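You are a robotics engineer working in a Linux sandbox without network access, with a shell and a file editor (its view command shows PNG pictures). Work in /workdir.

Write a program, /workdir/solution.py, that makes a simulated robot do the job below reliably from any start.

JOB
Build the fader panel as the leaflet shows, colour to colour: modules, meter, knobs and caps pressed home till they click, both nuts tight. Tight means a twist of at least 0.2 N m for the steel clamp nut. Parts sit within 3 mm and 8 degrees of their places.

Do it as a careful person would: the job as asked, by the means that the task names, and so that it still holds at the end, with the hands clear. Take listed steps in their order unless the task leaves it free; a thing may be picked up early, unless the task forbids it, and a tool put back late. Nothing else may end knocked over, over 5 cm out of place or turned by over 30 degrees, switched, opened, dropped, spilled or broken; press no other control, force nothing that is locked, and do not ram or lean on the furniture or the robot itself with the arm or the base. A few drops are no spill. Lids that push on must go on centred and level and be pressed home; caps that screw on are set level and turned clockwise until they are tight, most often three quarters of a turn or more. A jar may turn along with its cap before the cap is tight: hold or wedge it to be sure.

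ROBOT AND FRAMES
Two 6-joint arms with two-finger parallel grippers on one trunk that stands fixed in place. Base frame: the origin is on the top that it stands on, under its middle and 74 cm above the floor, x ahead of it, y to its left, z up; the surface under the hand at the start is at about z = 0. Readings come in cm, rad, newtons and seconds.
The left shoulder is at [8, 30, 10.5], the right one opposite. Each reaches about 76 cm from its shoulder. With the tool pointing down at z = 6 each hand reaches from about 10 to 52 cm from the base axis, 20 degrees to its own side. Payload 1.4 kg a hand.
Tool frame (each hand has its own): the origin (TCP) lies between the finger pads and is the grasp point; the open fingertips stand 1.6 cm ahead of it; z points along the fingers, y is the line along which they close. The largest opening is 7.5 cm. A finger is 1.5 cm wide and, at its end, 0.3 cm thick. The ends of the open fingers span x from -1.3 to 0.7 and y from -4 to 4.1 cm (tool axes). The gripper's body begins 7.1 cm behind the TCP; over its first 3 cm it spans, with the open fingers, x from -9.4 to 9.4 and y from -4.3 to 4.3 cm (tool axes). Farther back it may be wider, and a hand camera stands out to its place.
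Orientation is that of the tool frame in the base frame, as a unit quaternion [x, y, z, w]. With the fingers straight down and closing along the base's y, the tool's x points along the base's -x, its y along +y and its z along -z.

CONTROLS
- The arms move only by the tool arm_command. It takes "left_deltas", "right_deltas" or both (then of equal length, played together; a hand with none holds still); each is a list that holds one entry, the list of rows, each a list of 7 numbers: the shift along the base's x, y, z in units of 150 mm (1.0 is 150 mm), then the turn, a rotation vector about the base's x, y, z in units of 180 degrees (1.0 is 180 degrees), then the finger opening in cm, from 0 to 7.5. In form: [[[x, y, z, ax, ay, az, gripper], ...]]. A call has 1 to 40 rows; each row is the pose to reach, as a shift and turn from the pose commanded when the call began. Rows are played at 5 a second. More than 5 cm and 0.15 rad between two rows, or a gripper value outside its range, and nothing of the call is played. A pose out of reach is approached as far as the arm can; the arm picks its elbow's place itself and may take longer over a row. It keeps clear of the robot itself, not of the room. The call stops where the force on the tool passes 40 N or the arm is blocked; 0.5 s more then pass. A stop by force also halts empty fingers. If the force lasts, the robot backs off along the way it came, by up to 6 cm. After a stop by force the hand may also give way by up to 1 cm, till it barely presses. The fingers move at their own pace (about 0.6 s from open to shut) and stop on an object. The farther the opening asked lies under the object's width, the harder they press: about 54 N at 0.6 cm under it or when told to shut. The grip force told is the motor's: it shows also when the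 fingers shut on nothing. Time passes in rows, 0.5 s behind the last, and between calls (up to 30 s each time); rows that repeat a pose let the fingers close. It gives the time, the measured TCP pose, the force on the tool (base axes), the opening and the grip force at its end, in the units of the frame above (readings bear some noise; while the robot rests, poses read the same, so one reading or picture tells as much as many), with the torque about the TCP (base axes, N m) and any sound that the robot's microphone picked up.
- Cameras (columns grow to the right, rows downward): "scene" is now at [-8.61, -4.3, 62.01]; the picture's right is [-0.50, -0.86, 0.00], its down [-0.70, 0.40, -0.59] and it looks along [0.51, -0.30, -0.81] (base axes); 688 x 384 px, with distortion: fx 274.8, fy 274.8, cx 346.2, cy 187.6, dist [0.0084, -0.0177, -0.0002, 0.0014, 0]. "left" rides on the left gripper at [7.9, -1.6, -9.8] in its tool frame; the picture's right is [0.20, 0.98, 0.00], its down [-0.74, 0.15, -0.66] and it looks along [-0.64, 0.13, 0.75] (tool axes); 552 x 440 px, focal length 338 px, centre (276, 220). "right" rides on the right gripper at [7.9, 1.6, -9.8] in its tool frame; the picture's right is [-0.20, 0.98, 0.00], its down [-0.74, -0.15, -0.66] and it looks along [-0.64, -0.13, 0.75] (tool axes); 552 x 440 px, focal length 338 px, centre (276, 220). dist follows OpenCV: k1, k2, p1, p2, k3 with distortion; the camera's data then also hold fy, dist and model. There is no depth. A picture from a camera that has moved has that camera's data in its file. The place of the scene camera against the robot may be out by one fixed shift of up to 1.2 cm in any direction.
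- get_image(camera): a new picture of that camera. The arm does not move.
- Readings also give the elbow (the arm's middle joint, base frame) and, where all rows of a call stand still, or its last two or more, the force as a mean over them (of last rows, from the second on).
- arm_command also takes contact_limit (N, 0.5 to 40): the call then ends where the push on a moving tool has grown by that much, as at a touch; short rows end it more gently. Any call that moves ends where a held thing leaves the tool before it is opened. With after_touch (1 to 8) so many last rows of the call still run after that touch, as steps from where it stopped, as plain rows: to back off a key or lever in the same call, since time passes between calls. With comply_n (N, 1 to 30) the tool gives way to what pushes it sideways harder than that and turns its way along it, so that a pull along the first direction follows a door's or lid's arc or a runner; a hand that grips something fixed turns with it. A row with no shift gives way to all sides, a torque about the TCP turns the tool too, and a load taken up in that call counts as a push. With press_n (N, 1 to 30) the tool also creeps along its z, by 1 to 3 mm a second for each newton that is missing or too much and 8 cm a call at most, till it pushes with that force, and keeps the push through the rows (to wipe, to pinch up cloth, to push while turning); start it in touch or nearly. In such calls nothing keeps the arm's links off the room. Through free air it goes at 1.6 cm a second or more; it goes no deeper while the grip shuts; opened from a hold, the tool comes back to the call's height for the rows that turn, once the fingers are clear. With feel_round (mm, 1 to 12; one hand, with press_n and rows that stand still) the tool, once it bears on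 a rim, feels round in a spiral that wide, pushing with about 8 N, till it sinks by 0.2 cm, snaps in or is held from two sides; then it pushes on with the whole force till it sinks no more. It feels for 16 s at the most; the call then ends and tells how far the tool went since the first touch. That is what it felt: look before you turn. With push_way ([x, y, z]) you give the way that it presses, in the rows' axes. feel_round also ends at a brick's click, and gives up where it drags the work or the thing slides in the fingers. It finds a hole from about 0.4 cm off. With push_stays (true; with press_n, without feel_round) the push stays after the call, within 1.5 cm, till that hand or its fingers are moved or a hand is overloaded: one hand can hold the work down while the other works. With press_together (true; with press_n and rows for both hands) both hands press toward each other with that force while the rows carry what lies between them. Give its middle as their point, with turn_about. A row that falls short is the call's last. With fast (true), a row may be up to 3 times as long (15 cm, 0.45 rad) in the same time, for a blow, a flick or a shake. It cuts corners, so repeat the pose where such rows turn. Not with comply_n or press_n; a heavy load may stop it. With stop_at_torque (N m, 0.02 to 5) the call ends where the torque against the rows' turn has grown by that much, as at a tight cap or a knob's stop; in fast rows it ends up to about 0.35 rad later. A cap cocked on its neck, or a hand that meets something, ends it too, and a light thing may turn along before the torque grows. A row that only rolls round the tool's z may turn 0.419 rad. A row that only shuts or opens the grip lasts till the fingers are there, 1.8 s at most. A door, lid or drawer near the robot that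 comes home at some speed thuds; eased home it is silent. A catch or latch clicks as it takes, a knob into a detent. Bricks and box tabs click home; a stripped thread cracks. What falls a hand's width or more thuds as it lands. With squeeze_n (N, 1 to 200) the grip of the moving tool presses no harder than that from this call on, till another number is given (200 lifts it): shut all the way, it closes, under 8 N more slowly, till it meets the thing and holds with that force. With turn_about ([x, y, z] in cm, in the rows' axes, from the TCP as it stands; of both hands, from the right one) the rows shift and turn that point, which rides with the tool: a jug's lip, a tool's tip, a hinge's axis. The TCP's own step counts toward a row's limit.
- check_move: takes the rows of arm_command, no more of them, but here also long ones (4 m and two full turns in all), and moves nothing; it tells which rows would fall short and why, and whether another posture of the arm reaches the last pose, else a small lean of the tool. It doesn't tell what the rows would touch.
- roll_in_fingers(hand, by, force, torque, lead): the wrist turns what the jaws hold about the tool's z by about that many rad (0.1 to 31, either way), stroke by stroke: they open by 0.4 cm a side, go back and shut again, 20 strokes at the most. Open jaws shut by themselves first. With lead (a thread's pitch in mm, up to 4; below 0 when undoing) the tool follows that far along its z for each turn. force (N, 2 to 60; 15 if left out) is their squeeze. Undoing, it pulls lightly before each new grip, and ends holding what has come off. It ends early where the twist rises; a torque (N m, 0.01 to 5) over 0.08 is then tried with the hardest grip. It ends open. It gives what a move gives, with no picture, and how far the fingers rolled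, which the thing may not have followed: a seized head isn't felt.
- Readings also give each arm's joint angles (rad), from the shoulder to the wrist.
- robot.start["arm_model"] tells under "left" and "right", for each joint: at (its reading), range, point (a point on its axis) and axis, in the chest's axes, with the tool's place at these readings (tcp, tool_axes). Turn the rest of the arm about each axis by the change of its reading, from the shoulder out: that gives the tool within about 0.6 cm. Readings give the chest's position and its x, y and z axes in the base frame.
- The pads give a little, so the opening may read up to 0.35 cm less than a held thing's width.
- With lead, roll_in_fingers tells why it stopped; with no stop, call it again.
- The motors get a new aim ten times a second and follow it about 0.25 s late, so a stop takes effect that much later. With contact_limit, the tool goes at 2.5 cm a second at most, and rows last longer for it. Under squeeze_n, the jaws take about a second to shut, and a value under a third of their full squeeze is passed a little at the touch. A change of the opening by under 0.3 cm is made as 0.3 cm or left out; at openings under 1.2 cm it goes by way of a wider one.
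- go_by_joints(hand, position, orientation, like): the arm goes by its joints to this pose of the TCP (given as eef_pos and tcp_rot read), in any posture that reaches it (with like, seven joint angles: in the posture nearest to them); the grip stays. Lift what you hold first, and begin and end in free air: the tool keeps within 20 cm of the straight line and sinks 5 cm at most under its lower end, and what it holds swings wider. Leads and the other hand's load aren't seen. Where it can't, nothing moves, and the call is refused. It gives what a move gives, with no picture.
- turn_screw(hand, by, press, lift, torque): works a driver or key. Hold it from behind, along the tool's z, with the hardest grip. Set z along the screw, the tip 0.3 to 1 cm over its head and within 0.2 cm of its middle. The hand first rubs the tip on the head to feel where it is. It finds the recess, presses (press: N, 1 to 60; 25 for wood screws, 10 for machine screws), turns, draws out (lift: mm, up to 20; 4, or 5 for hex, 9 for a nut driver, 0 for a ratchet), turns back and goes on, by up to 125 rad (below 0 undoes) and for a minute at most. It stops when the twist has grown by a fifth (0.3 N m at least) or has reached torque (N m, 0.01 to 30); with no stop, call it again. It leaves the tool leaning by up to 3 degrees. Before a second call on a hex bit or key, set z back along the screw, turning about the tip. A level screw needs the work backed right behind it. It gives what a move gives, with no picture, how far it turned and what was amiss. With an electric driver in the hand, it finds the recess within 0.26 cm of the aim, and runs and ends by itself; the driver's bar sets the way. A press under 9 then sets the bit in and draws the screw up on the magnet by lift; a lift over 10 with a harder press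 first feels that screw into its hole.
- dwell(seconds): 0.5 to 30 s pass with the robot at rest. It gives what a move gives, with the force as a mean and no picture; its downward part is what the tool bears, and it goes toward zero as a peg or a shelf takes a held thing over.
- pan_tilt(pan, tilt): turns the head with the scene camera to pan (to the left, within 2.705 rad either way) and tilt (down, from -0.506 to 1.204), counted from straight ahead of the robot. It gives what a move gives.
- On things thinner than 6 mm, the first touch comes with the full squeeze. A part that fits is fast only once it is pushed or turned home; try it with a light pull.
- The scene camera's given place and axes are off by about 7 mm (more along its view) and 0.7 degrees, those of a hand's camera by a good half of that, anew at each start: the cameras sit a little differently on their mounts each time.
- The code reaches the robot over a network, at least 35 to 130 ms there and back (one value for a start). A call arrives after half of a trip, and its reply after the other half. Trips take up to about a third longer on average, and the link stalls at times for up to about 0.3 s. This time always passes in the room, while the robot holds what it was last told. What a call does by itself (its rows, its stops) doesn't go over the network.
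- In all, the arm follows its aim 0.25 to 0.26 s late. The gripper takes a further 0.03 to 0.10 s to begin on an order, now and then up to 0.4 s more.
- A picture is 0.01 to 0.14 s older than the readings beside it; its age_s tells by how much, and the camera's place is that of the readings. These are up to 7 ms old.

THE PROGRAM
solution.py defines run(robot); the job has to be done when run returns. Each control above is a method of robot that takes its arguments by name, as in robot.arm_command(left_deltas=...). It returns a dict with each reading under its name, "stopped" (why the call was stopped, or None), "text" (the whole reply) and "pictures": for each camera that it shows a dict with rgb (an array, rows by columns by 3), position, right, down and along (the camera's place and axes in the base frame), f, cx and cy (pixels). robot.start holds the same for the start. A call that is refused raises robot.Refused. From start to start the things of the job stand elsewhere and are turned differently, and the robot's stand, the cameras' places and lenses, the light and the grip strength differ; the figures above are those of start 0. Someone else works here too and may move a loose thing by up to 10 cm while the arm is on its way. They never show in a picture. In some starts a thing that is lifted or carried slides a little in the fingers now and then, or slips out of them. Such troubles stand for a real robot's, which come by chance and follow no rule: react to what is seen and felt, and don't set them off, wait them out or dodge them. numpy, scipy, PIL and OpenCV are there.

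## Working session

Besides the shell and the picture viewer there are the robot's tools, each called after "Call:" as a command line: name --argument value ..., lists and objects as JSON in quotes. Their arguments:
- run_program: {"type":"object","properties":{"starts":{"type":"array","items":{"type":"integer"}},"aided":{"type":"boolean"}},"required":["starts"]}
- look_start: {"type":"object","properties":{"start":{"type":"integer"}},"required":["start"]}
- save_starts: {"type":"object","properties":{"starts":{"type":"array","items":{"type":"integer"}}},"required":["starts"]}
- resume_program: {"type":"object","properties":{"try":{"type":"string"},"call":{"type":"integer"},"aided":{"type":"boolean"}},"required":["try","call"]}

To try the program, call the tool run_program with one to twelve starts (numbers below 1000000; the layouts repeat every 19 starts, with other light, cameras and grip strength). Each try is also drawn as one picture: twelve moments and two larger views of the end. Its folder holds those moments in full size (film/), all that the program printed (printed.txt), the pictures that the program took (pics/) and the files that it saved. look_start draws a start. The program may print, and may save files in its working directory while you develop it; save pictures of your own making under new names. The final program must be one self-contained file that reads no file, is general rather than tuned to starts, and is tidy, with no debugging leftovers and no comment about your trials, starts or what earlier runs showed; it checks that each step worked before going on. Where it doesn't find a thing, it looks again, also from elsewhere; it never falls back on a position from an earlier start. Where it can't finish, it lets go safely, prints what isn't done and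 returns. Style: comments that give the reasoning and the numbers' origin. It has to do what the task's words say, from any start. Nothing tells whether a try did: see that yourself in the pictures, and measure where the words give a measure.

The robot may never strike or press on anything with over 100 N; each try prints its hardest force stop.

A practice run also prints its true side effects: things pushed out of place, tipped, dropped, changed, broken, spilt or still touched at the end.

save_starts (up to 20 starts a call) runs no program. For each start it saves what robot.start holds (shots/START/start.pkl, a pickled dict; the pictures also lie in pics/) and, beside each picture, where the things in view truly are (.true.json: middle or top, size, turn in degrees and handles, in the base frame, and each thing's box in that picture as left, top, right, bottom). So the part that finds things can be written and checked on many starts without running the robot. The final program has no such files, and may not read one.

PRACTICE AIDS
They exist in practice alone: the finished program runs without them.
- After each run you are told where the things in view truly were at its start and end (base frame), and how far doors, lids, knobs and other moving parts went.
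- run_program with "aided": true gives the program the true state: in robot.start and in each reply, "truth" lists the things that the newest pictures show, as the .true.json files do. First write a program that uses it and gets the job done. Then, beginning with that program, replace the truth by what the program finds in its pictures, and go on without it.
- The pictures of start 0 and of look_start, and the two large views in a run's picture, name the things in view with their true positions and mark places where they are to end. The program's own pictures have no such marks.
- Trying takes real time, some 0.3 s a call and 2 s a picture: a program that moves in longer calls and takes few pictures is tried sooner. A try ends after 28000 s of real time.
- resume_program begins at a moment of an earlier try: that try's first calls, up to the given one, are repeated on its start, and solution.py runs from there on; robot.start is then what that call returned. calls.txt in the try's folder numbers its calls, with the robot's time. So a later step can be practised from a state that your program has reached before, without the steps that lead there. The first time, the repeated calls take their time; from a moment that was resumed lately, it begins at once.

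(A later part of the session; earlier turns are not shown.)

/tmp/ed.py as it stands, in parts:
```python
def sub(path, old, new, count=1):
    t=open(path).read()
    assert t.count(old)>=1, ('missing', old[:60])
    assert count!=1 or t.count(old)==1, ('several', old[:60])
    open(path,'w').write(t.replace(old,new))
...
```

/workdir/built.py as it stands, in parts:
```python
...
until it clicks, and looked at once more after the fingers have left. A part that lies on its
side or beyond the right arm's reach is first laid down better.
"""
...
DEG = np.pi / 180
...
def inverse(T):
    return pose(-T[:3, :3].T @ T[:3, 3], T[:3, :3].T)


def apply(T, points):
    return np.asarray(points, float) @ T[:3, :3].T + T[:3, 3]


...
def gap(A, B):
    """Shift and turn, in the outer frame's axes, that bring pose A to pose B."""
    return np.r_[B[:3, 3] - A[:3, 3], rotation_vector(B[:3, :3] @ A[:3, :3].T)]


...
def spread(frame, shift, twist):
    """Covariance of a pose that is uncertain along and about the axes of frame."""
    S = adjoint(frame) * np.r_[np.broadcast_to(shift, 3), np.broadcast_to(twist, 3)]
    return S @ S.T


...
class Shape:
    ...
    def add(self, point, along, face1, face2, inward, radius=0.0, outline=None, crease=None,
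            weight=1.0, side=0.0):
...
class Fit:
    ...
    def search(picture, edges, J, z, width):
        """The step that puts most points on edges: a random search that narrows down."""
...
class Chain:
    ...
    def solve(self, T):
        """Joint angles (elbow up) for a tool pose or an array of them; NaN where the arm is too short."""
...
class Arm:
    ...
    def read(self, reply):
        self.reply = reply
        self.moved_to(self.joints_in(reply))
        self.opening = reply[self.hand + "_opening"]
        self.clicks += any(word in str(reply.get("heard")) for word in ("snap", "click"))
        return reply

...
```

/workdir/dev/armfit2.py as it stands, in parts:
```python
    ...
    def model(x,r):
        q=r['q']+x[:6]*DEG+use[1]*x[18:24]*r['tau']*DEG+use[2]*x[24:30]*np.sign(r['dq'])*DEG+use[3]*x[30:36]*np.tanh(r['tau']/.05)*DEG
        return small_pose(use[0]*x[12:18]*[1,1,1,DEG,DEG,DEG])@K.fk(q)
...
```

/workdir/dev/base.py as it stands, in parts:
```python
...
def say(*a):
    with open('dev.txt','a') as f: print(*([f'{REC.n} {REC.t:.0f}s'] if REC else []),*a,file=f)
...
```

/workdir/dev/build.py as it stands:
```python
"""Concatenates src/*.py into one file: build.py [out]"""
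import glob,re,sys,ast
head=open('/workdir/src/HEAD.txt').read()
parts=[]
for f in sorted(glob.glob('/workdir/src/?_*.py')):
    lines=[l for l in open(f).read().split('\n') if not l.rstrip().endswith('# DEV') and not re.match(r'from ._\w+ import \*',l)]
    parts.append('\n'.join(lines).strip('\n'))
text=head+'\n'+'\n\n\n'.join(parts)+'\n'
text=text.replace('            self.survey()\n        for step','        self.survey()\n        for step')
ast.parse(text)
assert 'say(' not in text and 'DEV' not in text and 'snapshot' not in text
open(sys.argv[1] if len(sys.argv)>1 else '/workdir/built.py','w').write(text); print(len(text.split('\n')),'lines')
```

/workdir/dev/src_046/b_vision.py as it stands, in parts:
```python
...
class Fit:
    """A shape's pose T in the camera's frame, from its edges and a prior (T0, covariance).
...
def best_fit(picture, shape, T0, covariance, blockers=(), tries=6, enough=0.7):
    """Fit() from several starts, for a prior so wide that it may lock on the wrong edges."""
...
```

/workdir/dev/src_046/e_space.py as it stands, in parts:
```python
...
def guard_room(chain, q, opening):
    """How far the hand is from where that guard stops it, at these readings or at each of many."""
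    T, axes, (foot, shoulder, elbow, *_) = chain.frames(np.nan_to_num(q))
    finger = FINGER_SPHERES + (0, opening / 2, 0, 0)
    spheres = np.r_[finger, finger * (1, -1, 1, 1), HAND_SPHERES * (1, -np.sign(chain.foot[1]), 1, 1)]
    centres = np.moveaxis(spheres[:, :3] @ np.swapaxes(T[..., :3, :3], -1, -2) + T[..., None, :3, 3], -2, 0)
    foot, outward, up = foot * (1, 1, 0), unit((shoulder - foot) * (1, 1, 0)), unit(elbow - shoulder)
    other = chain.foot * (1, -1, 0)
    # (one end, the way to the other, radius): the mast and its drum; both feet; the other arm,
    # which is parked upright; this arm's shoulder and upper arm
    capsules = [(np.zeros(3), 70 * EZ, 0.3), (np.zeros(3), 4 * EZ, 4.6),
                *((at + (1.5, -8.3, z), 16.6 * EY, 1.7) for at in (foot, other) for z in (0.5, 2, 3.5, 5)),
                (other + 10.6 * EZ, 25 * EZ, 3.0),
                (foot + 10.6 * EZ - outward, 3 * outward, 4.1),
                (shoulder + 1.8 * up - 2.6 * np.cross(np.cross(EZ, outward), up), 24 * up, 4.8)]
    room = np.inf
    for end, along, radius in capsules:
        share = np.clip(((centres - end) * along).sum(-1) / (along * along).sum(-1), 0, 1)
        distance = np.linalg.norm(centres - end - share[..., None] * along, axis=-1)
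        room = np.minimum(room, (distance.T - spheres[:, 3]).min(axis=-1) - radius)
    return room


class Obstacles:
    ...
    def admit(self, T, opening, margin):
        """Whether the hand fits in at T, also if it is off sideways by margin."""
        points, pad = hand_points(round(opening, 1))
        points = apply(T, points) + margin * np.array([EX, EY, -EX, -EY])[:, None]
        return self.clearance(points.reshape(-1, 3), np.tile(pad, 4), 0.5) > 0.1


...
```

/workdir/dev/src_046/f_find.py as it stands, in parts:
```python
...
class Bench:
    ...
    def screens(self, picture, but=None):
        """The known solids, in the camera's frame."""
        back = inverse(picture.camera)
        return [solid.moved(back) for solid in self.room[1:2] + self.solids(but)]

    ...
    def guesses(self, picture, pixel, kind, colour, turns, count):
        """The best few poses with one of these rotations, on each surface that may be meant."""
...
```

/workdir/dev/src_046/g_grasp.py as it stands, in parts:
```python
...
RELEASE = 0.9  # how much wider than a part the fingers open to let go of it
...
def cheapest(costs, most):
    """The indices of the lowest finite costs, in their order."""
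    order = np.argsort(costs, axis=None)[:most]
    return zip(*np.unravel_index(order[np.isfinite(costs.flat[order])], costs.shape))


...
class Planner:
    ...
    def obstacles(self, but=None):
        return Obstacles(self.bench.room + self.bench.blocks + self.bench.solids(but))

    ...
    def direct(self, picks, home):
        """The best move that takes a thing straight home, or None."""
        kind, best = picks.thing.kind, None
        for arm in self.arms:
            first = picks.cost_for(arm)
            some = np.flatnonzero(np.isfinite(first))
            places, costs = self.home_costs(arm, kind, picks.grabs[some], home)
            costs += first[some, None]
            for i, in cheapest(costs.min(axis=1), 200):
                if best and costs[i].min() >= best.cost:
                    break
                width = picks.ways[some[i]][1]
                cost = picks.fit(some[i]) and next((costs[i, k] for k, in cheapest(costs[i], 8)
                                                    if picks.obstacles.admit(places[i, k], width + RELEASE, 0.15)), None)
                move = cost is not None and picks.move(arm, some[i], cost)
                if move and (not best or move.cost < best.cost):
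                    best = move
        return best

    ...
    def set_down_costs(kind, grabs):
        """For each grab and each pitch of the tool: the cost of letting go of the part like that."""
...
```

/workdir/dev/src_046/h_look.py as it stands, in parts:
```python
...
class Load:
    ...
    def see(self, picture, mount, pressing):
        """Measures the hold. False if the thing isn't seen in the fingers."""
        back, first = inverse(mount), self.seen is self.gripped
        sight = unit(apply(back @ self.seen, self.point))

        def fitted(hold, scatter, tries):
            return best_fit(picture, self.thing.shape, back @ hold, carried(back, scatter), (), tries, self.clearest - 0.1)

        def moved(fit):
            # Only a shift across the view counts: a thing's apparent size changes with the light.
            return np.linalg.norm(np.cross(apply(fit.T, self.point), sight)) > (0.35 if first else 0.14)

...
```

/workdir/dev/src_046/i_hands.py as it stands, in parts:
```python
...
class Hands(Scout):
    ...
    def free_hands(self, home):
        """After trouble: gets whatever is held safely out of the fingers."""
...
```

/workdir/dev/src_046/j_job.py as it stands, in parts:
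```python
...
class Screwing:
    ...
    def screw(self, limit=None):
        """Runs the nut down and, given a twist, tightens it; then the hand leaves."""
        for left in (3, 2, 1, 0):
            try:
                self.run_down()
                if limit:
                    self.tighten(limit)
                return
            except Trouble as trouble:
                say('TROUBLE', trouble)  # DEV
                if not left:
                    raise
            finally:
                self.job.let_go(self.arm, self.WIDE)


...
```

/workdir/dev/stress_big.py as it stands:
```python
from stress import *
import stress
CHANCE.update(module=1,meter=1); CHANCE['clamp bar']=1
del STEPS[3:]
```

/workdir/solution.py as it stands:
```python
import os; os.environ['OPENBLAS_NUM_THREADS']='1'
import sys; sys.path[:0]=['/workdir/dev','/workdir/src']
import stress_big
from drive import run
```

```bash
cd /workdir && cat dev/drive.py | head -90; grep -l -i "Traceback\|Refused" runs/0[34]*/printed.txt runs/0[34]*/dev.txt 2>/dev/null | head -20; grep -h -i "refused" runs/04*/calls.txt | cut -c1-220 | sort | uniq -c | sort -rn | head
```

```text
import sys; sys.path[:0]=['/workdir/dev','/workdir/src']
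from j_job import *
import base, pickle, traceback, json, copyreg, os
np.set_printoptions(precision=2,suppress=True,linewidth=200,legacy='1.25')
def extra(r): return [l for l in r['text'].split('\n') if not l.startswith(('left_','right_','left joints','right joints','chest','head ','time','stops so far','stopped in'))]
KINDS={k.name:k for k in (MODULE,METER,BAR,NUT,KNOB,FADER,KEY)}
class P(pickle.Pickler):
    def persistent_id(s,o):
        if isinstance(o,Kind): return ('kind',o.name)
        if isinstance(o,Rec): return ('robot',)
        if isinstance(o,Picture): return ('pic',o.camera)
        if isinstance(o,(Shape,Fit)): return ('none',)
class U(pickle.Unpickler):
    def find_class(s,m,n): return super().find_class('j_job' if m=='i_job' else m,n)
    def persistent_load(s,p): return KINDS[p[1]] if p[0]=='kind' else s.robot if p[0]=='robot' else None
def load_snap(path,R=None):
    u=U(open(path,'rb')); u.robot=R; job=u.load(); B=job.bench; B.frame=CONSOLE.moved(B.console)
    for t in B.things: t.shape=t.kind.shapes[t.colour]; t.views=[]
    for t in B.things:
        if t.seated and t.kind is not NUT: t.pose[2,3]=t.kind.seat
    B.rebuild()
    if not hasattr(B,'leaflet'): B.leaflet=(-30,20)
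    if not hasattr(B,'leaflet'): B.leaflet=(-30,20)
    N=Bench(B.console,B.leaflet); B.blocks=N.blocks
    if len(N.cells)!=len(B.cells): B.cells=N.cells; job.views={}
    B.room=room_solids(B.console,B.leaflet,flat_pose(*(sum(a.model.value[Calibration.FOOT][:2] for a in job.arms)*0.4),0))
    B.missed=getattr(B,'missed',None); job.shunned=getattr(job,'shunned',[])
    if not hasattr(job.planner,'failed'): job.planner.failed=[]
    for s in getattr(job,'nuts',[]): s.turns=getattr(s,'turns',0)
    for a in job.arms:
        if a.load: a.load.thing.shape=a.load.thing.kind.shapes[a.load.thing.colour]
    if not hasattr(job,'done'):
        job.farther={}; job.nuts=[]; job.tight=False; job.done=set()
        for a in job.arms: a.clicks=0; del a.model.sightings[12:]
        for st in STEPS:
            for p in st:
                if any(t.seated and t.kind is p[0] and t.colour==p[1] for t in B.things): job.done.add(p)
    return job
class Rec:
    def __init__(s,robot,n=0): s.r=robot; s.start=robot.start; s.Refused=robot.Refused; s.n=n; s.truth={}; s.t=0; base.REC=s
    def snapshot(s,job,name):
        keep=[a.reply for a in job.arms]
        for a in job.arms: a.reply={k:v for k,v in a.reply.items() if k!='pictures'}
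        with open(f'snap_{s.n}.pkl','wb') as f: P(f).dump(job)
        say('=====',name,'cpu',round(time.process_time()))
        if name==open('/workdir/dev/stop.txt').read().strip(): raise Trouble('dev stop')
    def __getattr__(s,name):
        f=getattr(s.r,name)
        def g(**kw):
            s.n+=1; r=f(**kw); s.t=r.get('time_s',s.t)
            for t in r.get('truth') or []: s.truth[t['name']]=t
            if name=='get_image' and 'heard' in r['text']+str(r.keys()): say('   ! picture heard',r.get('heard'))
            if name not in('get_image','check_move') and (extra(r) or r['stopped']): say('   !',name,r['stopped'],extra(r))
            return r
        return g
_look=Scout.look
def look(self,arm,*a,**k):
    p=_look(self,arm,*a,**k)
    with open('looks.pkl','ab') as f: pickle.dump(dict(n=self.robot.n,hand=arm.hand,camera=p.camera,mount=arm.model.mount,opening=arm.opening,anchored=p.anchored,console=self.bench.console,q=arm.q,force=arm.force,
        load=arm.load and (arm.load.thing.kind.name,arm.load.thing.colour,arm.load.hold,arm.load.usual),things=[(t.kind.name,t.colour,t.pose,t.seated,t.doubt) for t in self.bench.things]),f)
    return p
Scout.look=look
_cmd=Arm.command
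def command(self,aims,free=True,**o):
    rec=dict(n=self.robot.n,hand=self.hand,aim0=self.aim.copy(),q0=self.q.copy(),side0=self.side.copy(),aims=np.array(aims),free=free,known=self.aim_known,leads=self.leads.copy(),t0=self.robot.t,o=o)
    r=_cmd(self,aims,free,**o); rec.update(q1=self.q.copy(),t1=self.robot.t,force=self.force,tau=self.chain.weight_torque(self.q),stopped=r['stopped'])
    with open('moves.pkl','ab') as f: pickle.dump(rec,f)
    return r
Arm.command=command
def run(robot):
    R=Rec(robot)
    if robot.start['time_s']<1: job=Job(R)
    else:
        run,n,*rest=open('/workdir/dev/resume.txt').read().split(); R.n=int(n); job=load_snap(f'/workdir/runs/{run}/snap_{n}.pkl',R)
        if rest:
            import importlib; Job.work=importlib.import_module(rest[0]).experiment
    try:
        try: job.work()
        except Trouble as t: say('STOPPED',t,traceback.format_exc()); print('STOPPED',t)
        job.withdraw()
        say('UNDONE',job.undone(),'cpu',round(time.process_time())); print('UNDONE',job.undone())
    except Exception: say(traceback.format_exc()); print(traceback.format_exc()[-600:])
runs/032_start2/dev.txt
runs/033_start2/dev.txt
runs/034_start23/dev.txt
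runs/034_start24/dev.txt
runs/034_start26/dev.txt
runs/037_start24/dev.txt
runs/042_start19/dev.txt
runs/042_start35/dev.txt
runs/043_start44/dev.txt
```

```bash
cd /workdir && python dev/build.py && cat > dev/lint.py <<'E'
"""lint.py FILE: unused names, undefined names, long lines"""
import ast,sys,re,builtins,collections
src=open(sys.argv[1]).read(); tree=ast.parse(src)
loads=collections.Counter(); attrs=collections.Counter()
for n in ast.walk(tree):
    if isinstance(n,ast.Name) and isinstance(n.ctx,ast.Load): loads[n.id]+=1
    if isinstance(n,ast.Attribute) and isinstance(n.ctx,ast.Load): attrs[n.attr]+=1
    if isinstance(n,ast.Constant) and isinstance(n.value,str): attrs[n.value]+=1
def stores(node):
    for n in ast.walk(node):
        if isinstance(n,ast.Name) and isinstance(n.ctx,ast.Store): yield n
glob=set(dir(builtins))
for n in tree.body:
    if isinstance(n,(ast.Import,ast.ImportFrom)):
        for a in n.names:
            name=a.asname or a.name; glob.add(name)
            if not loads[name]: print('unused import',name)
    elif isinstance(n,(ast.FunctionDef,ast.ClassDef)):
        glob.add(n.name)
        if not loads[n.name] and n.name!='run': print('unused',n.name)
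    else:
        for s in stores(n):
            glob.add(s.id)
            if not loads[s.id]: print('unused global',s.id)
for c in [n for n in tree.body if isinstance(n,ast.ClassDef)]:
    for m in c.body:
        if isinstance(m,ast.FunctionDef):
            if not attrs[m.name] and not m.name.startswith('__'): print('unused method',c.name,m.name)
        else:
            for s in stores(m):
                if not attrs[s.id] and not loads[s.id]: print('unused class attr',c.name,s.id)
for n in ast.walk(tree):
    if isinstance(n,ast.Attribute) and isinstance(n.ctx,ast.Store) and not attrs[n.attr]: print('attr never read',n.attr,n.lineno)
def funcs():
    for n in tree.body:
        if isinstance(n,ast.FunctionDef): yield n
        if isinstance(n,ast.ClassDef): yield from (m for m in n.body if isinstance(m,ast.FunctionDef))
for f in funcs():
    used={n.id for n in ast.walk(f) if isinstance(n,ast.Name) and isinstance(n.ctx,ast.Load)}
    made={s.id for s in stores(f)}|{a.arg for n in ast.walk(f) if isinstance(n,ast.arguments) for a in n.args+n.kwonlyargs+[x for x in (n.vararg,n.kwarg) if x]}
    made|={n.name for n in ast.walk(f) if isinstance(n,(ast.FunctionDef,ast.ExceptHandler)) and n.name and n is not f}
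    for m in made-used-{'_','self','cls'}: print('unused local',f.name,m)
    for u in used-made-glob: print('UNDEFINED',f.name,u)
    for n in ast.walk(f):
        if isinstance(n,ast.ExceptHandler) and n.name and not any(isinstance(x,ast.Name) and x.id==n.name for x in ast.walk(n)): print('unused except name',f.name,n.lineno)
L=src.split('\n'); print('lines',len(L),'over120:',[(i+1,len(l)) for i,l in enumerate(L) if len(l)>120])
for i,l in enumerate(L):
    if re.search(r'\b(start \d|run \d|trial|earlier run|debug|TODO|layout)',l) and ('#' in l or '"""' in l): print('word',i+1,l.strip())
E
python dev/lint.py built.py
```

```text
3152 lines
unused local meter_shape colour
unused local bar_shape colour
unused local nut_shape colour
unused local guard_room axes
unused local set_down_costs kind
unused local free_hands trouble
unused except name free_hands 2810
unused local screw trouble
unused except name screw 3071
unused local install trouble
unused except name install 3099
lines 3152 over120: [(334, 122), (1749, 123), (2170, 121), (2327, 123), (2334, 122), (2483, 129), (2515, 122), (2544, 130), (2569, 123), (2838, 122), (2943, 125)]
```

```bash
cd /workdir && grep -h "Error" runs/0[34]*/dev.txt | sort | uniq -c | head; python - <<'E'
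L=open('built.py').read().split('\n')
for i,l in enumerate(L):
    if len(l)>120: print(i+1,l)
E
grep -n "set_down_costs" src/*.py; grep -n "as trouble" src/*.py
```

```text
334         return self.camera[:3, 3] + ray * (np.asarray(z)[..., None] - self.camera[2, 3]) / np.minimum(ray[..., 2:], -1e-3)
1749                 poses = [T for turns in groups for T in self.guesses(picture, pixel, kind, colour, turns, 1 + (stage > 0))]
2170                                                     if picks.obstacles.admit(places[i, k], width + RELEASE, 0.15)), None)
2327             return best_fit(picture, self.thing.shape, back @ hold, carried(back, scatter), (), tries, self.clearest - 0.1)
2334         kept = Fit(picture, self.thing.shape, back @ self.usual, carried(back, self.scatter), (), back @ self.seen, False)
2483             wide = best_fit(picture, bench.built, T, covariance + spread(inverse(model.mount), 0.7, 1.3 * DEG), screens, tries=3)
2515         yaw, tilt, distance = self.random.uniform((-np.pi, -0.25, distances[0]), (np.pi, 0.5, distances[1]), (count, 3)).T
2544             learnt = np.linalg.slogdet(np.eye(6) + np.linalg.solve(scatter * (distance / 20) ** 2, J @ model.covariance @ J.T))[1]
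2569             for q in self.random.uniform([-1.8, -0.4, 0.8, 0.9, 1.0, -1.95], [1.8, 0.7, 2.1, 1.48, 2.15, 1.95], (1200, 6)):
2838             miss = max(np.linalg.norm((apply(landing, kind.feet) - apply(T, kind.feet))[:, :2], axis=1).max() / kind.play,
2943             fit = best_fit(picture, thing.shape, T, spread(T, (0.05, 0.05, 0.2), 1.0 * DEG), bench.screens(picture), tries=2)
src/g_grasp.py:187:    def set_down_costs(kind, grabs):
src/g_grasp.py:214:        pitch_costs = self.set_down_costs(kind, grab[None])[0]
src/g_grasp.py:251:                 + self.set_down_costs(picks.thing.kind, picks.grabs).min(axis=1, initial=np.inf))
src/g_grasp.py:269:            later = self.set_down_costs(thing.kind, picks.grabs).min(axis=1, initial=np.inf)
src/i_hands.py:128:                    except Trouble as trouble:
src/j_job.py:270:            except Trouble as trouble:
src/j_job.py:299:            except Trouble as trouble:
src/j_job.py:351:    except (Trouble, robot.Refused) as trouble:
```

```bash
cd /workdir/dev && python - <<'E'
from ed import *
S='/workdir/src/'
sub(S+'b_vision.py','''        return self.camera[:3, 3] + ray * (np.asarray(z)[..., None] - self.camera[2, 3]) / np.minimum(ray[..., 2:], -1e-3)
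''','''        eye = self.camera[:3, 3]
        return eye + ray * (np.asarray(z)[..., None] - eye[2]) / np.minimum(ray[..., 2:], -1e-3)
''')
sub(S+'e_space.py','T, axes, (foot, shoulder, elbow, *_) =','T, _, (foot, shoulder, elbow, *_) =')
sub(S+'f_find.py','''                poses = [T for turns in groups for T in self.guesses(picture, pixel, kind, colour, turns, 1 + (stage > 0))]
''','''                poses = [T for turns in groups
                         for T in self.guesses(picture, pixel, kind, colour, turns, 1 + (stage > 0))]
''')
sub(S+'g_grasp.py','''                cost = picks.fit(some[i]) and next((costs[i, k] for k, in cheapest(costs[i], 8)
                                                    if picks.obstacles.admit(places[i, k], width + RELEASE, 0.15)), None)
''','''                admitted = (costs[i, k] for k, in cheapest(costs[i], 8)
                            if picks.obstacles.admit(places[i, k], width + RELEASE, 0.15))
                cost = picks.fit(some[i]) and next(admitted, None)
''')
sub(S+'g_grasp.py','def set_down_costs(kind, grabs):','def set_down_costs(grabs):')
sub(S+'g_grasp.py','self.set_down_costs(kind, grab[None])','self.set_down_costs(grab[None])')
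sub(S+'g_grasp.py','self.set_down_costs(picks.thing.kind, picks.grabs)','self.set_down_costs(picks.grabs)')
sub(S+'g_grasp.py','self.set_down_costs(thing.kind, picks.grabs)','self.set_down_costs(picks.grabs)')
sub(S+'h_look.py','''        back, first = inverse(mount), self.seen is self.gripped
''','''        back, shape, first = inverse(mount), self.thing.shape, self.seen is self.gripped
''')
sub(S+'h_look.py','best_fit(picture, self.thing.shape, back @ hold,','best_fit(picture, shape, back @ hold,')
sub(S+'h_look.py','Fit(picture, self.thing.shape, back @ self.usual,','Fit(picture, shape, back @ self.usual,')
sub(S+'h_look.py','''            wide = best_fit(picture, bench.built, T, covariance + spread(inverse(model.mount), 0.7, 1.3 * DEG), screens, tries=3)
''','''            covariance = covariance + spread(inverse(model.mount), 0.7, 1.3 * DEG)
            wide = best_fit(picture, bench.built, T, covariance, screens, tries=3)
''')
sub(S+'h_look.py','''        yaw, tilt, distance = self.random.uniform((-np.pi, -0.25, distances[0]), (np.pi, 0.5, distances[1]), (count, 3)).T
''','''        near, far = distances
        yaw, tilt, distance = self.random.uniform((-np.pi, -0.25, near), (np.pi, 0.5, far), (count, 3)).T
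''')
sub(S+'h_look.py','''            learnt = np.linalg.slogdet(np.eye(6) + np.linalg.solve(scatter * (distance / 20) ** 2, J @ model.covariance @ J.T))[1]
''','''            ratio = np.linalg.solve(scatter * (distance / 20) ** 2, J @ model.covariance @ J.T)
            learnt = np.linalg.slogdet(np.eye(6) + ratio)[1]
''')
sub(S+'h_look.py','''            for q in self.random.uniform([-1.8, -0.4, 0.8, 0.9, 1.0, -1.95], [1.8, 0.7, 2.1, 1.48, 2.15, 1.95], (1200, 6)):
''','''            low, high = (-1.8, -0.4, 0.8, 0.9, 1.0, -1.95), (1.8, 0.7, 2.1, 1.48, 2.15, 1.95)
            for q in self.random.uniform(low, high, (1200, 6)):
''')
sub(S+'j_job.py','''            miss = max(np.linalg.norm((apply(landing, kind.feet) - apply(T, kind.feet))[:, :2], axis=1).max() / kind.play,
                       np.abs(gap(T, landing)[3:5] / twist[:2]).max() / 1.8)
''','''            astray = np.linalg.norm((apply(landing, kind.feet) - apply(T, kind.feet))[:, :2], axis=1)
            miss = max(astray.max() / kind.play, np.abs(gap(T, landing)[3:5] / twist[:2]).max() / 1.8)
''')
sub(S+'j_job.py','''            fit = best_fit(picture, thing.shape, T, spread(T, (0.05, 0.05, 0.2), 1.0 * DEG), bench.screens(picture), tries=2)
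''','''            scatter = spread(T, (0.05, 0.05, 0.2), 1.0 * DEG)
            fit = best_fit(picture, thing.shape, T, scatter, bench.screens(picture), tries=2)
''')
sub(S+'i_hands.py','''                    except Trouble as trouble:
                        say('TROUBLE in freeing', trouble)  # DEV
                        continue
''','''                    except Trouble as trouble:
                        say('TROUBLE in freeing', trouble)  # DEV
                        print("Not laid down yet:", trouble)
''')
sub(S+'j_job.py','''                if not left:
                    raise
            finally:''','''                if not left:
                    raise
                print("Trying again:", trouble)
            finally:''')
sub(S+'j_job.py','''            except Trouble as trouble:
                say('TROUBLE', trouble)  # DEV
                self.free_hands(home)
''','''            except (Trouble, self.robot.Refused) as trouble:
                say('TROUBLE', trouble)  # DEV
                print("Trying again:", trouble)
                self.free_hands(home)
''')
sub(S+'HEAD.txt',"side or beyond the right arm's reach is first laid down better.","side, or that no arm can take straight to its place, is first laid down better.")
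E
cd .. && python dev/build.py && python dev/lint.py built.py && grep -n "def meter_shape\|def bar_shape\|def nut_shape" built.py && sed -n 1,30p built.py && python -c "
import importlib.util,time
t=time.time(); s=importlib.util.spec_from_file_location('s','built.py'); m=importlib.util.module_from_spec(s); s.loader.exec_module(m); print(time.time()-t)"
```

```text
3162 lines
unused local meter_shape colour
unused local bar_shape colour
unused local nut_shape colour
lines 3162 over120: []
575:def meter_shape(colour=None):
585:def bar_shape(colour=None):
654:def nut_shape(colour=None):
"""Builds the fader panel: four modules, the meter, the clamp bar with its two nuts, knobs and caps.

The arms' readings are off by up to a centimetre and the parts fit to half a millimetre, so
the work goes by the hand cameras. Edge models of the console and the parts are fitted to
their pictures. Sightings of the console calibrate each arm; over the console, one picture
shows both the held part and its place, which takes the arm's errors out of the aim.

Each part is looked at from close by, taken, aimed, dipped to see whether it enters, pressed
until it clicks, and looked at once more after the fingers have left. A part that lies on its
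side, or that no arm can take straight to its place, is first laid down better.
"""

import contextlib
import functools
import itertools

import cv2
import numpy as np
from scipy.spatial import ConvexHull
from scipy.spatial.transform import Rotation

# ---------------------------------------------------------------------------
# Poses are 4 x 4 matrices; lengths are in cm, angles in rad.
# ---------------------------------------------------------------------------

DEG = np.pi / 180
EX, EY, EZ = np.eye(3)


def unit(v):
0.31972193717956543
```

```bash
cd /workdir && cp built.py solution.py && rm -rf dev/src_047 && cp -r src dev/src_047 && cp built.py dev/built_047.py && df -h /workdir | tail -1 && du -sh runs
```

```text
/dev/vda        252G  6.7G   75G   9% /
5.1G	runs
```

Call:
run_program --starts '[56,57,58,59,60,61,62,63]'

```text
start 56: the program ran to its end; ended at 2099 s after 1391 calls; force stops 0; side effects: none; picture: runs/047_start56/film.png
truly, at the start (base frame, cm): module clamp bar middle [46.5, -13.5, 2.3], turned -90.0 degrees; red channel module middle [29.5, -36.5, 3.1], turned -90.0 degrees; red gain knob middle [26.4, -52.6, 1.9], turned -148.0 degrees; red fader cap middle [15.0, -3.5, 0.7], turned 83.0 degrees; red square keycap middle [38.2, 21.8, 1.6], turned -92.0 degrees; yellow channel module middle [29.5, -44.5, 3.1], turned -90.0 degrees; yellow gain knob middle [36.3, 25.7, 0.9], turned -111.0 degrees; yellow fader cap middle [42.9, -15.1, 1.7], turned 150.0 degrees; yellow square keycap middle [46.6, -48.5, 1.6], turned 82.0 degrees; blue channel module middle [29.5, 11.5, 3.1], turned -90.0 degrees; blue fader cap middle [43.3, -41.4, 1.7], turned 32.0 degrees; blue square keycap middle [52.0, 19.0, 1.0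], turned -12.0 degrees; green channel module middle [29.5, 3.5, 3.1], turned -90.0 degrees; green gain knob middle [30.3, 29.1, 0.9], turned -85.0 degrees; green fader cap middle [49.4, -41.8, 1.7], turned 113.0 degrees; green square keycap middle [6.2, 12.2, 0.6], turned -20.0 degrees
truly, at the end (base frame, cm): module clamp bar middle [38.4, -13.4, 5.2], turned -90.0 degrees; red channel module middle [30.0, -7.2, 4.1], turned -90.0 degrees; red gain knob middle [35.3, -7.2, 5.8], turned -148.0 degrees; red fader cap middle [27.4, -7.2, 5.6], turned 91.0 degrees; red square keycap middle [23.3, -7.2, 5.5], turned -180.0 degrees; yellow channel module middle [30.0, -11.4, 4.1], turned -90.0 degrees; yellow gain knob middle [35.3, -11.4, 5.8], turned -80.0 degrees; yellow fader cap middle [27.4, -11.4, 5.6], turned -89.0 degrees; yellow square keycap middle [23.3, -11.4, 5.5], turned -91.0 degrees; blue channel module middle [30.0, -15.6, 4.1], turned -90.0 degrees; blue gain knob middle [35.3, -15.6, 5.8], turned -104.0 degrees; blue fader cap middle [27.4, -15.6, 5.6], turned 90.0 degrees; blue square keycap middle [23.3, -15.6, 5.5], turned -90.0 degrees; green channel module middle [30.0, -19.8, 4.1], turned -90.0 degrees; green gain knob middle [35.3, -19.8, 5.8], turned -160.0 degrees; green fader cap middle [27.4, -19.8, 5.6], turned -90.0 degrees
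Trying again: the fingers didn't get the blue keycap as planned
Trying again: the fingers didn't get the blue keycap as planned
Trying again: the fingers didn't get the blue keycap as planned
The panel is built.

start 57: the program ran to its end; ended at 1970 s after 1580 calls; force stops 0; side effects: none; picture: runs/047_start57/film.png
truly, at the start (base frame, cm): module clamp bar middle [46.5, -13.5, 2.3], turned -90.0 degrees; red channel module middle [29.5, -36.5, 3.1], turned -90.0 degrees; red gain knob middle [16.8, -53.8, 0.8], turned 94.0 degrees; red fader cap middle [11.9, 7.9, 0.7], turned -85.0 degrees; red square keycap middle [41.9, 7.6, 1.6], turned -147.0 degrees; yellow channel module middle [29.5, -44.5, 3.1], turned -90.0 degrees; yellow gain knob middle [44.8, 24.9, 0.9], turned 49.0 degrees; yellow fader cap middle [44.4, -56.1, 1.7], turned 49.0 degrees; yellow square keycap middle [49.9, -54.8, 1.6], turned -16.0 degrees; blue channel module middle [29.5, 11.5, 3.1], turned -90.0 degrees; blue fader cap middle [46.7, -39.7, 1.7], turned 44.0 degrees; blue square keycap middle [45.6, 19.5, 1.6], turned 130.0 degrees; green channel module middle [29.5, 3.5, 3.1], turned -90.0 degrees; green gain knob middle [47.0, 12.1, 1.9], turned -18.0 degrees; green fader cap middle [40.3, -52.6, 1.7], turned 116.0 degrees; green square keycap middle [22.9, 20.4, 1.6], turned -57.0 degrees
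truly, at the end (base frame, cm): module clamp bar middle [38.3, -13.5, 5.2], turned -90.0 degrees; red channel module middle [29.9, -7.2, 4.1], turned -90.0 degrees; red gain knob middle [35.3, -7.2, 5.8], turned -97.0 degrees; red fader cap middle [27.4, -7.2, 5.6], turned -89.0 degrees; red square keycap middle [23.3, -7.2, 5.5], turned 1.0 degrees; yellow channel module middle [30.0, -11.4, 4.1], turned -90.0 degrees; yellow gain knob middle [35.3, -11.3, 5.8], turned 49.0 degrees; yellow fader cap middle [27.4, -11.4, 5.6], turned 89.0 degrees; yellow square keycap middle [23.3, -11.4, 5.5], turned 0.0 degrees; blue channel module middle [30.0, -15.6, 4.1], turned -90.0 degrees; blue gain knob middle [35.3, -15.5, 5.8], turned -102.0 degrees; blue fader cap middle [27.4, -15.6, 5.6], turned 89.0 degrees; blue square keycap middle [23.3, -15.6, 5.5], turned -90.0 degrees; green channel module middle [30.0, -19.8, 4.1], turned -90.0 degrees; green gain knob middle [35.3, -19.8, 5.8], turned -14.0 degrees; green fader cap middle [27.4, -19.8, 5.6], turned 90.0 degrees
Trying again: the green module has left the fingers
Trying again: the fingers didn't get the green module as planned
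Trying again: the right arm was stopped: stopped in row 1 (right hand): the held thing left the tool; the commanded pose is now the measured one
The panel is built.

start 58: the program ran to its end; ended at 1500 s after 1168 calls; force stops 0; side effects: none; picture: runs/047_start58/film.png
truly, at the start (base frame, cm): module clamp bar middle [46.5, -13.5, 2.3], turned -90.0 degrees; red channel module middle [29.5, -36.5, 3.1], turned -90.0 degrees; red gain knob middle [14.6, -52.6, 0.9], turned -47.0 degrees; red fader cap middle [4.3, 7.9, 0.7], turned 131.0 degrees; red square keycap middle [32.3, 17.3, 1.6], turned -120.0 degrees; yellow channel module middle [29.5, -44.5, 3.1], turned -90.0 degrees; yellow gain knob middle [36.3, 24.6, 0.9], turned -164.0 degrees; yellow fader cap middle [49.9, -54.3, 1.7], turned -27.0 degrees; yellow square keycap middle [45.6, -52.8, 1.6], turned 146.0 degrees; blue channel module middle [29.5, 11.5, 3.1], turned -90.0 degrees; blue gain knob middle [16.4, -24.7, 0.9], turned 40.0 degrees; blue fader cap middle [49.1, -39.3, 1.7], turned 171.0 degrees; blue square keycap middle [41.0, 14.3, 1.6], turned -149.0 degrees; green channel module middle [29.5, 3.5, 3.1], turned -90.0 degrees; green gain knob middle [44.1, 8.7, 1.9], turned 101.0 degrees; green fader cap middle [42.3, -42.1, 1.7], turned -12.0 degrees
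truly, at the end (base frame, cm): module clamp bar middle [38.4, -13.4, 5.2], turned 90.0 degrees; red channel module middle [30.0, -7.2, 4.1], turned -90.0 degrees; red gain knob middle [35.3, -7.2, 5.8], turned 57.0 degrees; red fader cap middle [27.4, -7.2, 5.6], turned 90.0 degrees; red square keycap middle [23.3, -7.2, 5.5], turned -179.0 degrees; yellow channel module middle [30.0, -11.4, 4.1], turned -90.0 degrees; yellow gain knob middle [35.3, -11.4, 5.8], turned -150.0 degrees; yellow fader cap middle [27.4, -11.4, 5.6], turned 90.0 degrees; yellow square keycap middle [23.3, -11.4, 5.5], turned -3.0 degrees; blue channel module middle [30.0, -15.6, 4.1], turned -90.0 degrees; blue gain knob middle [35.3, -15.6, 5.8], turned 40.0 degrees; blue fader cap middle [27.4, -15.6, 5.6], turned 91.0 degrees; blue square keycap middle [23.3, -15.6, 5.5], turned 0.0 degrees; green channel module middle [30.0, -19.8, 4.1], turned -90.0 degrees; green gain knob middle [35.3, -19.8, 5.8], turned 96.0 degrees; green fader cap middle [27.4, -19.8, 5.6], turned -91.0 degrees
The panel is built.

start 59: the program ran to its end; ended at 1583 s after 1202 calls; force stops 0; side effects: none; picture: runs/047_start59/film.png
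truly, at the start (base frame, cm): module clamp bar middle [46.5, -13.5, 2.3], turned -90.0 degrees; red channel module middle [29.5, -36.5, 3.1], turned -90.0 degrees; red fader cap middle [11.5, 4.8, 0.7], turned -144.0 degrees; red square keycap middle [30.0, 23.2, 1.6], turned -96.0 degrees; yellow channel module middle [29.5, -44.5, 3.1], turned -90.0 degrees; yellow gain knob middle [40.3, 22.0, 1.9], turned -115.0 degrees; yellow fader cap middle [39.0, -49.3, 1.7], turned -99.0 degrees; yellow square keycap middle [49.3, -39.1, 1.6], turned -57.0 degrees; blue channel module middle [29.5, 11.5, 3.1], turned -90.0 degrees; blue fader cap middle [40.9, -45.8, 1.7], turned -57.0 degrees; blue square keycap middle [34.1, 33.1, 0.6], turned -16.0 degrees; green channel module middle [29.5, 3.5, 3.1], turned -90.0 degrees; green gain knob middle [47.1, 26.0, 0.9], turned -156.0 degrees; green fader cap middle [46.1, -54.2, 1.7], turned 69.0 degrees; green square keycap middle [7.0, 6.9, 0.6], turned -108.0 degrees; needle meter middle [45.7, -30.5, 2.8], turned -90.0 degrees
truly, at the end (base frame, cm): module clamp bar middle [38.3, -13.5, 5.2], turned 89.0 degrees; red channel module middle [30.0, -7.2, 4.1], turned -90.0 degrees; red gain knob middle [35.3, -7.2, 5.8], turned 150.0 degrees; red fader cap middle [27.4, -7.2, 5.6], turned -89.0 degrees; red square keycap middle [23.3, -7.2, 5.5], turned -92.0 degrees; yellow channel module middle [30.0, -11.4, 4.1], turned -90.0 degrees; yellow gain knob middle [35.3, -11.4, 5.8], turned -174.0 degrees; yellow fader cap middle [27.4, -11.4, 5.6], turned -90.0 degrees; yellow square keycap middle [23.3, -11.4, 5.5], turned 90.0 degrees; blue channel module middle [30.0, -15.6, 4.1], turned -90.0 degrees; blue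 gain knob middle [35.3, -15.6, 5.8], turned 97.0 degrees; blue fader cap middle [27.4, -15.6, 5.6], turned -91.0 degrees; blue square keycap middle [23.3, -15.6, 5.5], turned 179.0 degrees; green channel module middle [30.0, -19.8, 4.1], turned -90.0 degrees; green gain knob middle [35.3, -19.8, 5.8], turned -2.0 degrees; green fader cap middle [27.4, -19.8, 5.6], turned -90.0 degrees
The panel is built.

start 60: the program ran to its end; ended at 1477 s after 1082 calls; force stops 0; side effects: none; picture: runs/047_start60/film.png
truly, at the start (base frame, cm): module clamp bar middle [46.5, -23.5, 2.3], turned -90.0 degrees; red channel module middle [29.5, -46.5, 3.1], turned -90.0 degrees; red gain knob middle [14.7, -44.4, 0.9], turned -25.0 degrees; red fader cap middle [5.9, 8.0, 0.7], turned 61.0 degrees; red square keycap middle [48.5, -0.2, 1.6], turned -8.0 degrees; yellow channel module middle [29.5, -54.5, 3.1], turned -90.0 degrees; yellow gain knob middle [34.2, 13.2, 1.9], turned -13.0 degrees; yellow fader cap middle [48.2, -46.2, 1.7], turned -7.0 degrees; blue channel module middle [29.5, 1.5, 3.1], turned -90.0 degrees; blue gain knob middle [13.9, -56.5, 0.9], turned 151.0 degrees; blue fader cap middle [29.5, -64.8, 1.7], turned -81.0 degrees; blue square keycap middle [44.5, -1.1, 1.6], turned 35.0 degrees; green channel module middle [29.5, -6.5, 3.1], turned -90.0 degrees; green gain knob middle [48.8, 13.0, 1.9], turned 8.0 degrees; green fader cap middle [39.8, -62.6, 1.7], turned -126.0 degrees; green square keycap middle [7.8, -8.6, 0.6], turned 148.0 degrees
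truly, at the end (base frame, cm): module clamp bar middle [38.3, -23.4, 5.2], turned -91.0 degrees; red channel module middle [30.0, -17.2, 4.1], turned -90.0 degrees; red gain knob middle [35.3, -17.2, 5.8], turned -25.0 degrees; red fader cap middle [27.4, -17.2, 5.6], turned 91.0 degrees; red square keycap middle [23.3, -17.2, 5.5], turned 89.0 degrees; yellow channel module middle [30.0, -21.4, 4.1], turned -90.0 degrees; yellow gain knob middle [35.3, -21.4, 5.8], turned -12.0 degrees; yellow fader cap middle [27.4, -21.4, 5.6], turned -90.0 degrees; yellow square keycap middle [23.3, -21.4, 5.5], turned -90.0 degrees; blue channel module middle [30.0, -25.6, 4.1], turned -90.0 degrees; blue gain knob middle [35.3, -25.6, 5.8], turned 151.0 degrees; blue fader cap middle [27.4, -25.6, 5.6], turned -90.0 degrees; blue square keycap middle [23.3, -25.6, 5.5], turned -180.0 degrees; green channel module middle [30.0, -29.8, 4.1], turned -90.0 degrees; green gain knob middle [35.3, -29.8, 5.8], turned 49.0 degrees; green fader cap middle [27.4, -29.8, 5.6], turned 91.0 degrees
Trying again: the fingers didn't get the yellow keycap as planned
The panel is built.

start 61: the program ran to its end; ended at 1777 s after 1152 calls; force stops 0; side effects: none; picture: runs/047_start61/film.png
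truly, at the start (base frame, cm): module clamp bar middle [46.5, -8.5, 2.3], turned -90.0 degrees; red channel module middle [30.5, -29.4, 3.1], turned 93.0 degrees; red gain knob middle [13.9, -23.8, 0.9], turned 28.0 degrees; red fader cap middle [13.0, 16.6, 0.7], turned 77.0 degrees; red square keycap middle [51.4, 15.1, 1.0], turned -77.0 degrees; yellow channel module middle [29.5, -39.5, 3.1], turned -90.0 degrees; yellow gain knob middle [47.9, 19.9, 1.9], turned -8.0 degrees; yellow fader cap middle [41.5, -35.2, 1.7], turned -80.0 degrees; yellow square keycap middle [48.0, -37.7, 1.6], turned 107.0 degrees; blue channel module middle [29.5, 16.5, 3.1], turned -90.0 degrees; blue fader cap middle [46.5, -42.0, 1.7], turned 86.0 degrees; blue square keycap middle [30.1, 38.5, 0.6], turned 12.0 degrees; green channel module middle [29.5, 8.5, 3.1], turned -90.0 degrees; green gain knob middle [50.2, 25.8, 1.9], turned 106.0 degrees; green fader cap middle [41.9, -48.8, 1.7], turned -43.0 degrees; green square keycap middle [16.8, 7.3, 1.0], turned 4.0 degrees
truly, at the end (base frame, cm): module clamp bar middle [38.3, -8.5, 5.2], turned 90.0 degrees; red channel module middle [30.0, -2.2, 4.1], turned -90.0 degrees; red gain knob middle [35.3, -2.2, 5.8], turned 87.0 degrees; red fader cap middle [27.4, -2.2, 5.6], turned 91.0 degrees; red square keycap middle [23.3, -2.2, 5.5], turned 179.0 degrees; yellow channel module middle [30.0, -6.4, 4.1], turned -90.0 degrees; yellow gain knob middle [35.3, -6.4, 5.8], turned 6.0 degrees; yellow fader cap middle [27.4, -6.4, 5.6], turned -90.0 degrees; yellow square keycap middle [23.3, -6.4, 5.5], turned -179.0 degrees; blue channel module middle [30.0, -10.6, 4.1], turned -90.0 degrees; blue gain knob middle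 [35.3, -10.6, 5.8], turned -78.0 degrees; blue fader cap middle [27.4, -10.6, 5.6], turned 90.0 degrees; blue square keycap middle [23.3, -10.6, 5.5], turned -179.0 degrees; green channel module middle [30.0, -14.8, 4.1], turned -90.0 degrees; green gain knob middle [35.3, -14.8, 5.8], turned -164.0 degrees; green fader cap middle [27.4, -14.8, 5.6], turned -89.0 degrees
Trying again: the fingers didn't get the red keycap as planned
The panel is built.

start 62: the program ran to its end; ended at 1975 s after 1441 calls; force stops 0; side effects: none; picture: runs/047_start62/film.png
truly, at the start (base frame, cm): module clamp bar middle [46.5, -3.5, 2.3], turned -90.0 degrees; red channel module middle [29.5, -26.5, 3.1], turned -90.0 degrees; red gain knob middle [14.9, -23.2, 0.9], turned 130.0 degrees; red fader cap middle [13.0, 10.6, 0.7], turned -169.0 degrees; red square keycap middle [43.5, 39.8, 0.6], turned -150.0 degrees; yellow channel module middle [34.4, -39.7, 3.1], turned -22.0 degrees; yellow gain knob middle [40.6, 15.5, 1.9], turned -87.0 degrees; yellow fader cap middle [42.9, -13.5, 1.7], turned -160.0 degrees; yellow square keycap middle [42.2, -47.7, 1.0], turned -111.0 degrees; blue channel module middle [29.5, 21.5, 3.1], turned -90.0 degrees; blue gain knob middle [14.4, -19.4, 0.9], turned -130.0 degrees; blue fader cap middle [46.9, -30.8, 1.7], turned 34.0 degrees; blue square keycap middle [40.6, 21.8, 1.6], turned -75.0 degrees; green channel module middle [29.5, 13.5, 3.1], turned -90.0 degrees; green gain knob middle [41.6, 35.2, 0.9], turned -103.0 degrees; green fader cap middle [52.4, -45.6, 0.7], turned -151.0 degrees
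truly, at the end (base frame, cm): module clamp bar middle [38.3, -3.6, 5.2], turned -90.0 degrees; red channel module middle [30.0, 2.8, 4.1], turned -90.0 degrees; red gain knob middle [35.3, 2.8, 5.8], turned 171.0 degrees; red fader cap middle [27.4, 2.8, 5.6], turned -90.0 degrees; red square keycap middle [23.3, 2.8, 5.5], turned 180.0 degrees; yellow channel module middle [30.0, -1.4, 4.1], turned -90.0 degrees; yellow gain knob middle [35.3, -1.4, 5.8], turned -86.0 degrees; yellow fader cap middle [27.4, -1.4, 5.6], turned -90.0 degrees; yellow square keycap middle [23.3, -1.4, 5.5], turned -179.0 degrees; blue channel module middle [30.0, -5.6, 4.1], turned -90.0 degrees; blue gain knob middle [35.3, -5.6, 5.8], turned -127.0 degrees; blue fader cap middle [27.4, -5.6, 5.6], turned 90.0 degrees; blue square keycap middle [23.3, -5.6, 5.5], turned -89.0 degrees; green channel module middle [30.0, -9.8, 4.1], turned -90.0 degrees; green gain knob middle [35.3, -9.8, 5.8], turned -119.0 degrees; green fader cap middle [27.4, -9.8, 5.6], turned 91.0 degrees
Trying again: the red module has left the fingers
Trying again: the green module has shifted in the fingers
Trying again: the green module doesn't go in
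The panel is built.

start 63: the program ran to its end; ended at 1510 s after 1096 calls; force stops 0; side effects: none; picture: runs/047_start63/film.png
truly, at the start (base frame, cm): module clamp bar middle [46.5, -13.5, 2.3], turned -90.0 degrees; red channel module middle [29.5, -36.5, 3.1], turned -90.0 degrees; red gain knob middle [28.5, -52.5, 1.9], turned -90.0 degrees; red fader cap middle [11.4, 4.1, 0.7], turned -107.0 degrees; red square keycap middle [43.5, 3.5, 1.6], turned -90.0 degrees; yellow channel module middle [29.5, -44.5, 3.1], turned -90.0 degrees; yellow gain knob middle [49.2, 22.3, 1.9], turned -147.0 degrees; yellow fader cap middle [42.5, -39.1, 1.7], turned -45.0 degrees; blue channel module middle [29.5, 11.5, 3.1], turned -90.0 degrees; blue gain knob middle [16.8, -50.7, 0.8], turned 92.0 degrees; blue square keycap middle [30.7, 27.5, 0.6], turned 167.0 degrees; green channel module middle [29.5, 3.5, 3.1], turned -90.0 degrees; green gain knob middle [36.9, 24.5, 0.9], turned 93.0 degrees; green fader cap middle [46.1, -52.5, 1.7], turned 33.0 degrees; green square keycap middle [11.4, 16.3, 0.6], turned 30.0 degrees; needle meter middle [45.7, -30.5, 2.8], turned -90.0 degrees
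truly, at the end (base frame, cm): module clamp bar middle [38.3, -13.5, 5.2], turned 90.0 degrees; red channel module middle [30.0, -7.2, 4.1], turned -90.0 degrees; red gain knob middle [35.3, -7.2, 5.8], turned -90.0 degrees; red fader cap middle [27.4, -7.2, 5.6], turned -90.0 degrees; red square keycap middle [23.3, -7.2, 5.5], turned -179.0 degrees; yellow channel module middle [30.0, -11.4, 4.1], turned -90.0 degrees; yellow gain knob middle [35.3, -11.4, 5.8], turned 152.0 degrees; yellow fader cap middle [27.4, -11.4, 5.6], turned -88.0 degrees; yellow square keycap middle [23.3, -11.4, 5.5], turned -1.0 degrees; blue channel module middle [30.0, -15.6, 4.1], turned -90.0 degrees; blue gain knob middle [35.3, -15.6, 5.8], turned 78.0 degrees; blue fader cap middle [27.4, -15.6, 5.6], turned -89.0 degrees; blue square keycap middle [23.3, -15.6, 5.5], turned -1.0 degrees; green channel module middle [30.0, -19.8, 4.1], turned -90.0 degrees; green gain knob middle [35.3, -19.8, 5.8], turned -15.0 degrees; green fader cap middle [27.4, -19.8, 5.6], turned 90.0 degrees
Trying again: the blue knob has left the fingers
The panel is built.
```

```bash
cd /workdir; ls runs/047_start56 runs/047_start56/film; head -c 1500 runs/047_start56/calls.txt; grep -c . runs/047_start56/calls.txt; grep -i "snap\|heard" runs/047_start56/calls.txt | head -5
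```

```text
runs/047_start56:
calls.txt
film
film.png
pics
printed.txt
solution.py

runs/047_start56/film:
00_0s.png
01_53s.png
02_104s.png
03_196s.png
04_311s.png
05_483s.png
06_697s.png
07_864s.png
08_1064s.png
09_1395s.png
10_1721s.png
11_2099s.png
1 1.2 s go_by_joints
2 3.6 s arm_command
3 4.7 s dwell
4 5.5 s go_by_joints
5 8.5 s arm_command
6 9.6 s dwell
7 9.6 s get_image
8 14.3 s arm_command
9 15.4 s dwell
10 15.5 s get_image
11 18.6 s arm_command
12 19.7 s dwell
13 20.8 s dwell
14 20.8 s get_image
15 20.9 s get_image
16 27.1 s arm_command
17 28.2 s dwell
18 28.2 s get_image
19 28.4 s get_image
20 33.9 s arm_command
21 35.0 s dwell
22 35.0 s get_image
23 35.2 s get_image
24 39.3 s arm_command
25 40.4 s dwell
26 40.4 s get_image
27 40.6 s get_image
28 48.3 s arm_command
29 49.4 s dwell
30 49.5 s get_image
31 53.4 s arm_command
32 54.4 s dwell
33 54.5 s get_image
34 58.7 s arm_command
35 59.7 s dwell
36 59.8 s get_image
37 63.8 s arm_command
38 64.9 s dwell
39 65.0 s get_image
40 68.2 s arm_command
41 69.2 s dwell
42 69.3 s get_image
43 72.5 s arm_command
44 73.5 s dwell
45 73.6 s get_image
46 74.5 s get_image
47 77.6 s arm_command
48 78.7 s dwell
49 79.8 s dwell
50 83.4 s arm_command
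51 84.5 s dwell
52 84.5 s get_image
53 90.3 s arm_command
54 91.4 s dwell
55 91.5 s get_image
56 91.6 s get_image
57 97.7 s arm_command
58 98.8 s dwell
59 99.9 s dwell
60 99.9 s get_image
61 100.1 s get_image
62 102.8 s arm_command
63 103.8 s dwell
64 104.9 s dwell
65 105.0 s get_image
66 105.1 s get_image
67 109.6 s arm_command
68 110.7 s dwell
69 110.8 s get_image
70 110.9 s get_image
71 115.1 s arm_command
72 116.2 s dwell
73 116.2 s get_image
74 122.7 s arm_command
75 123.7 s dwell
76 123.8 s get_image
77 128.0 s arm_command
78 129.0 1391
```

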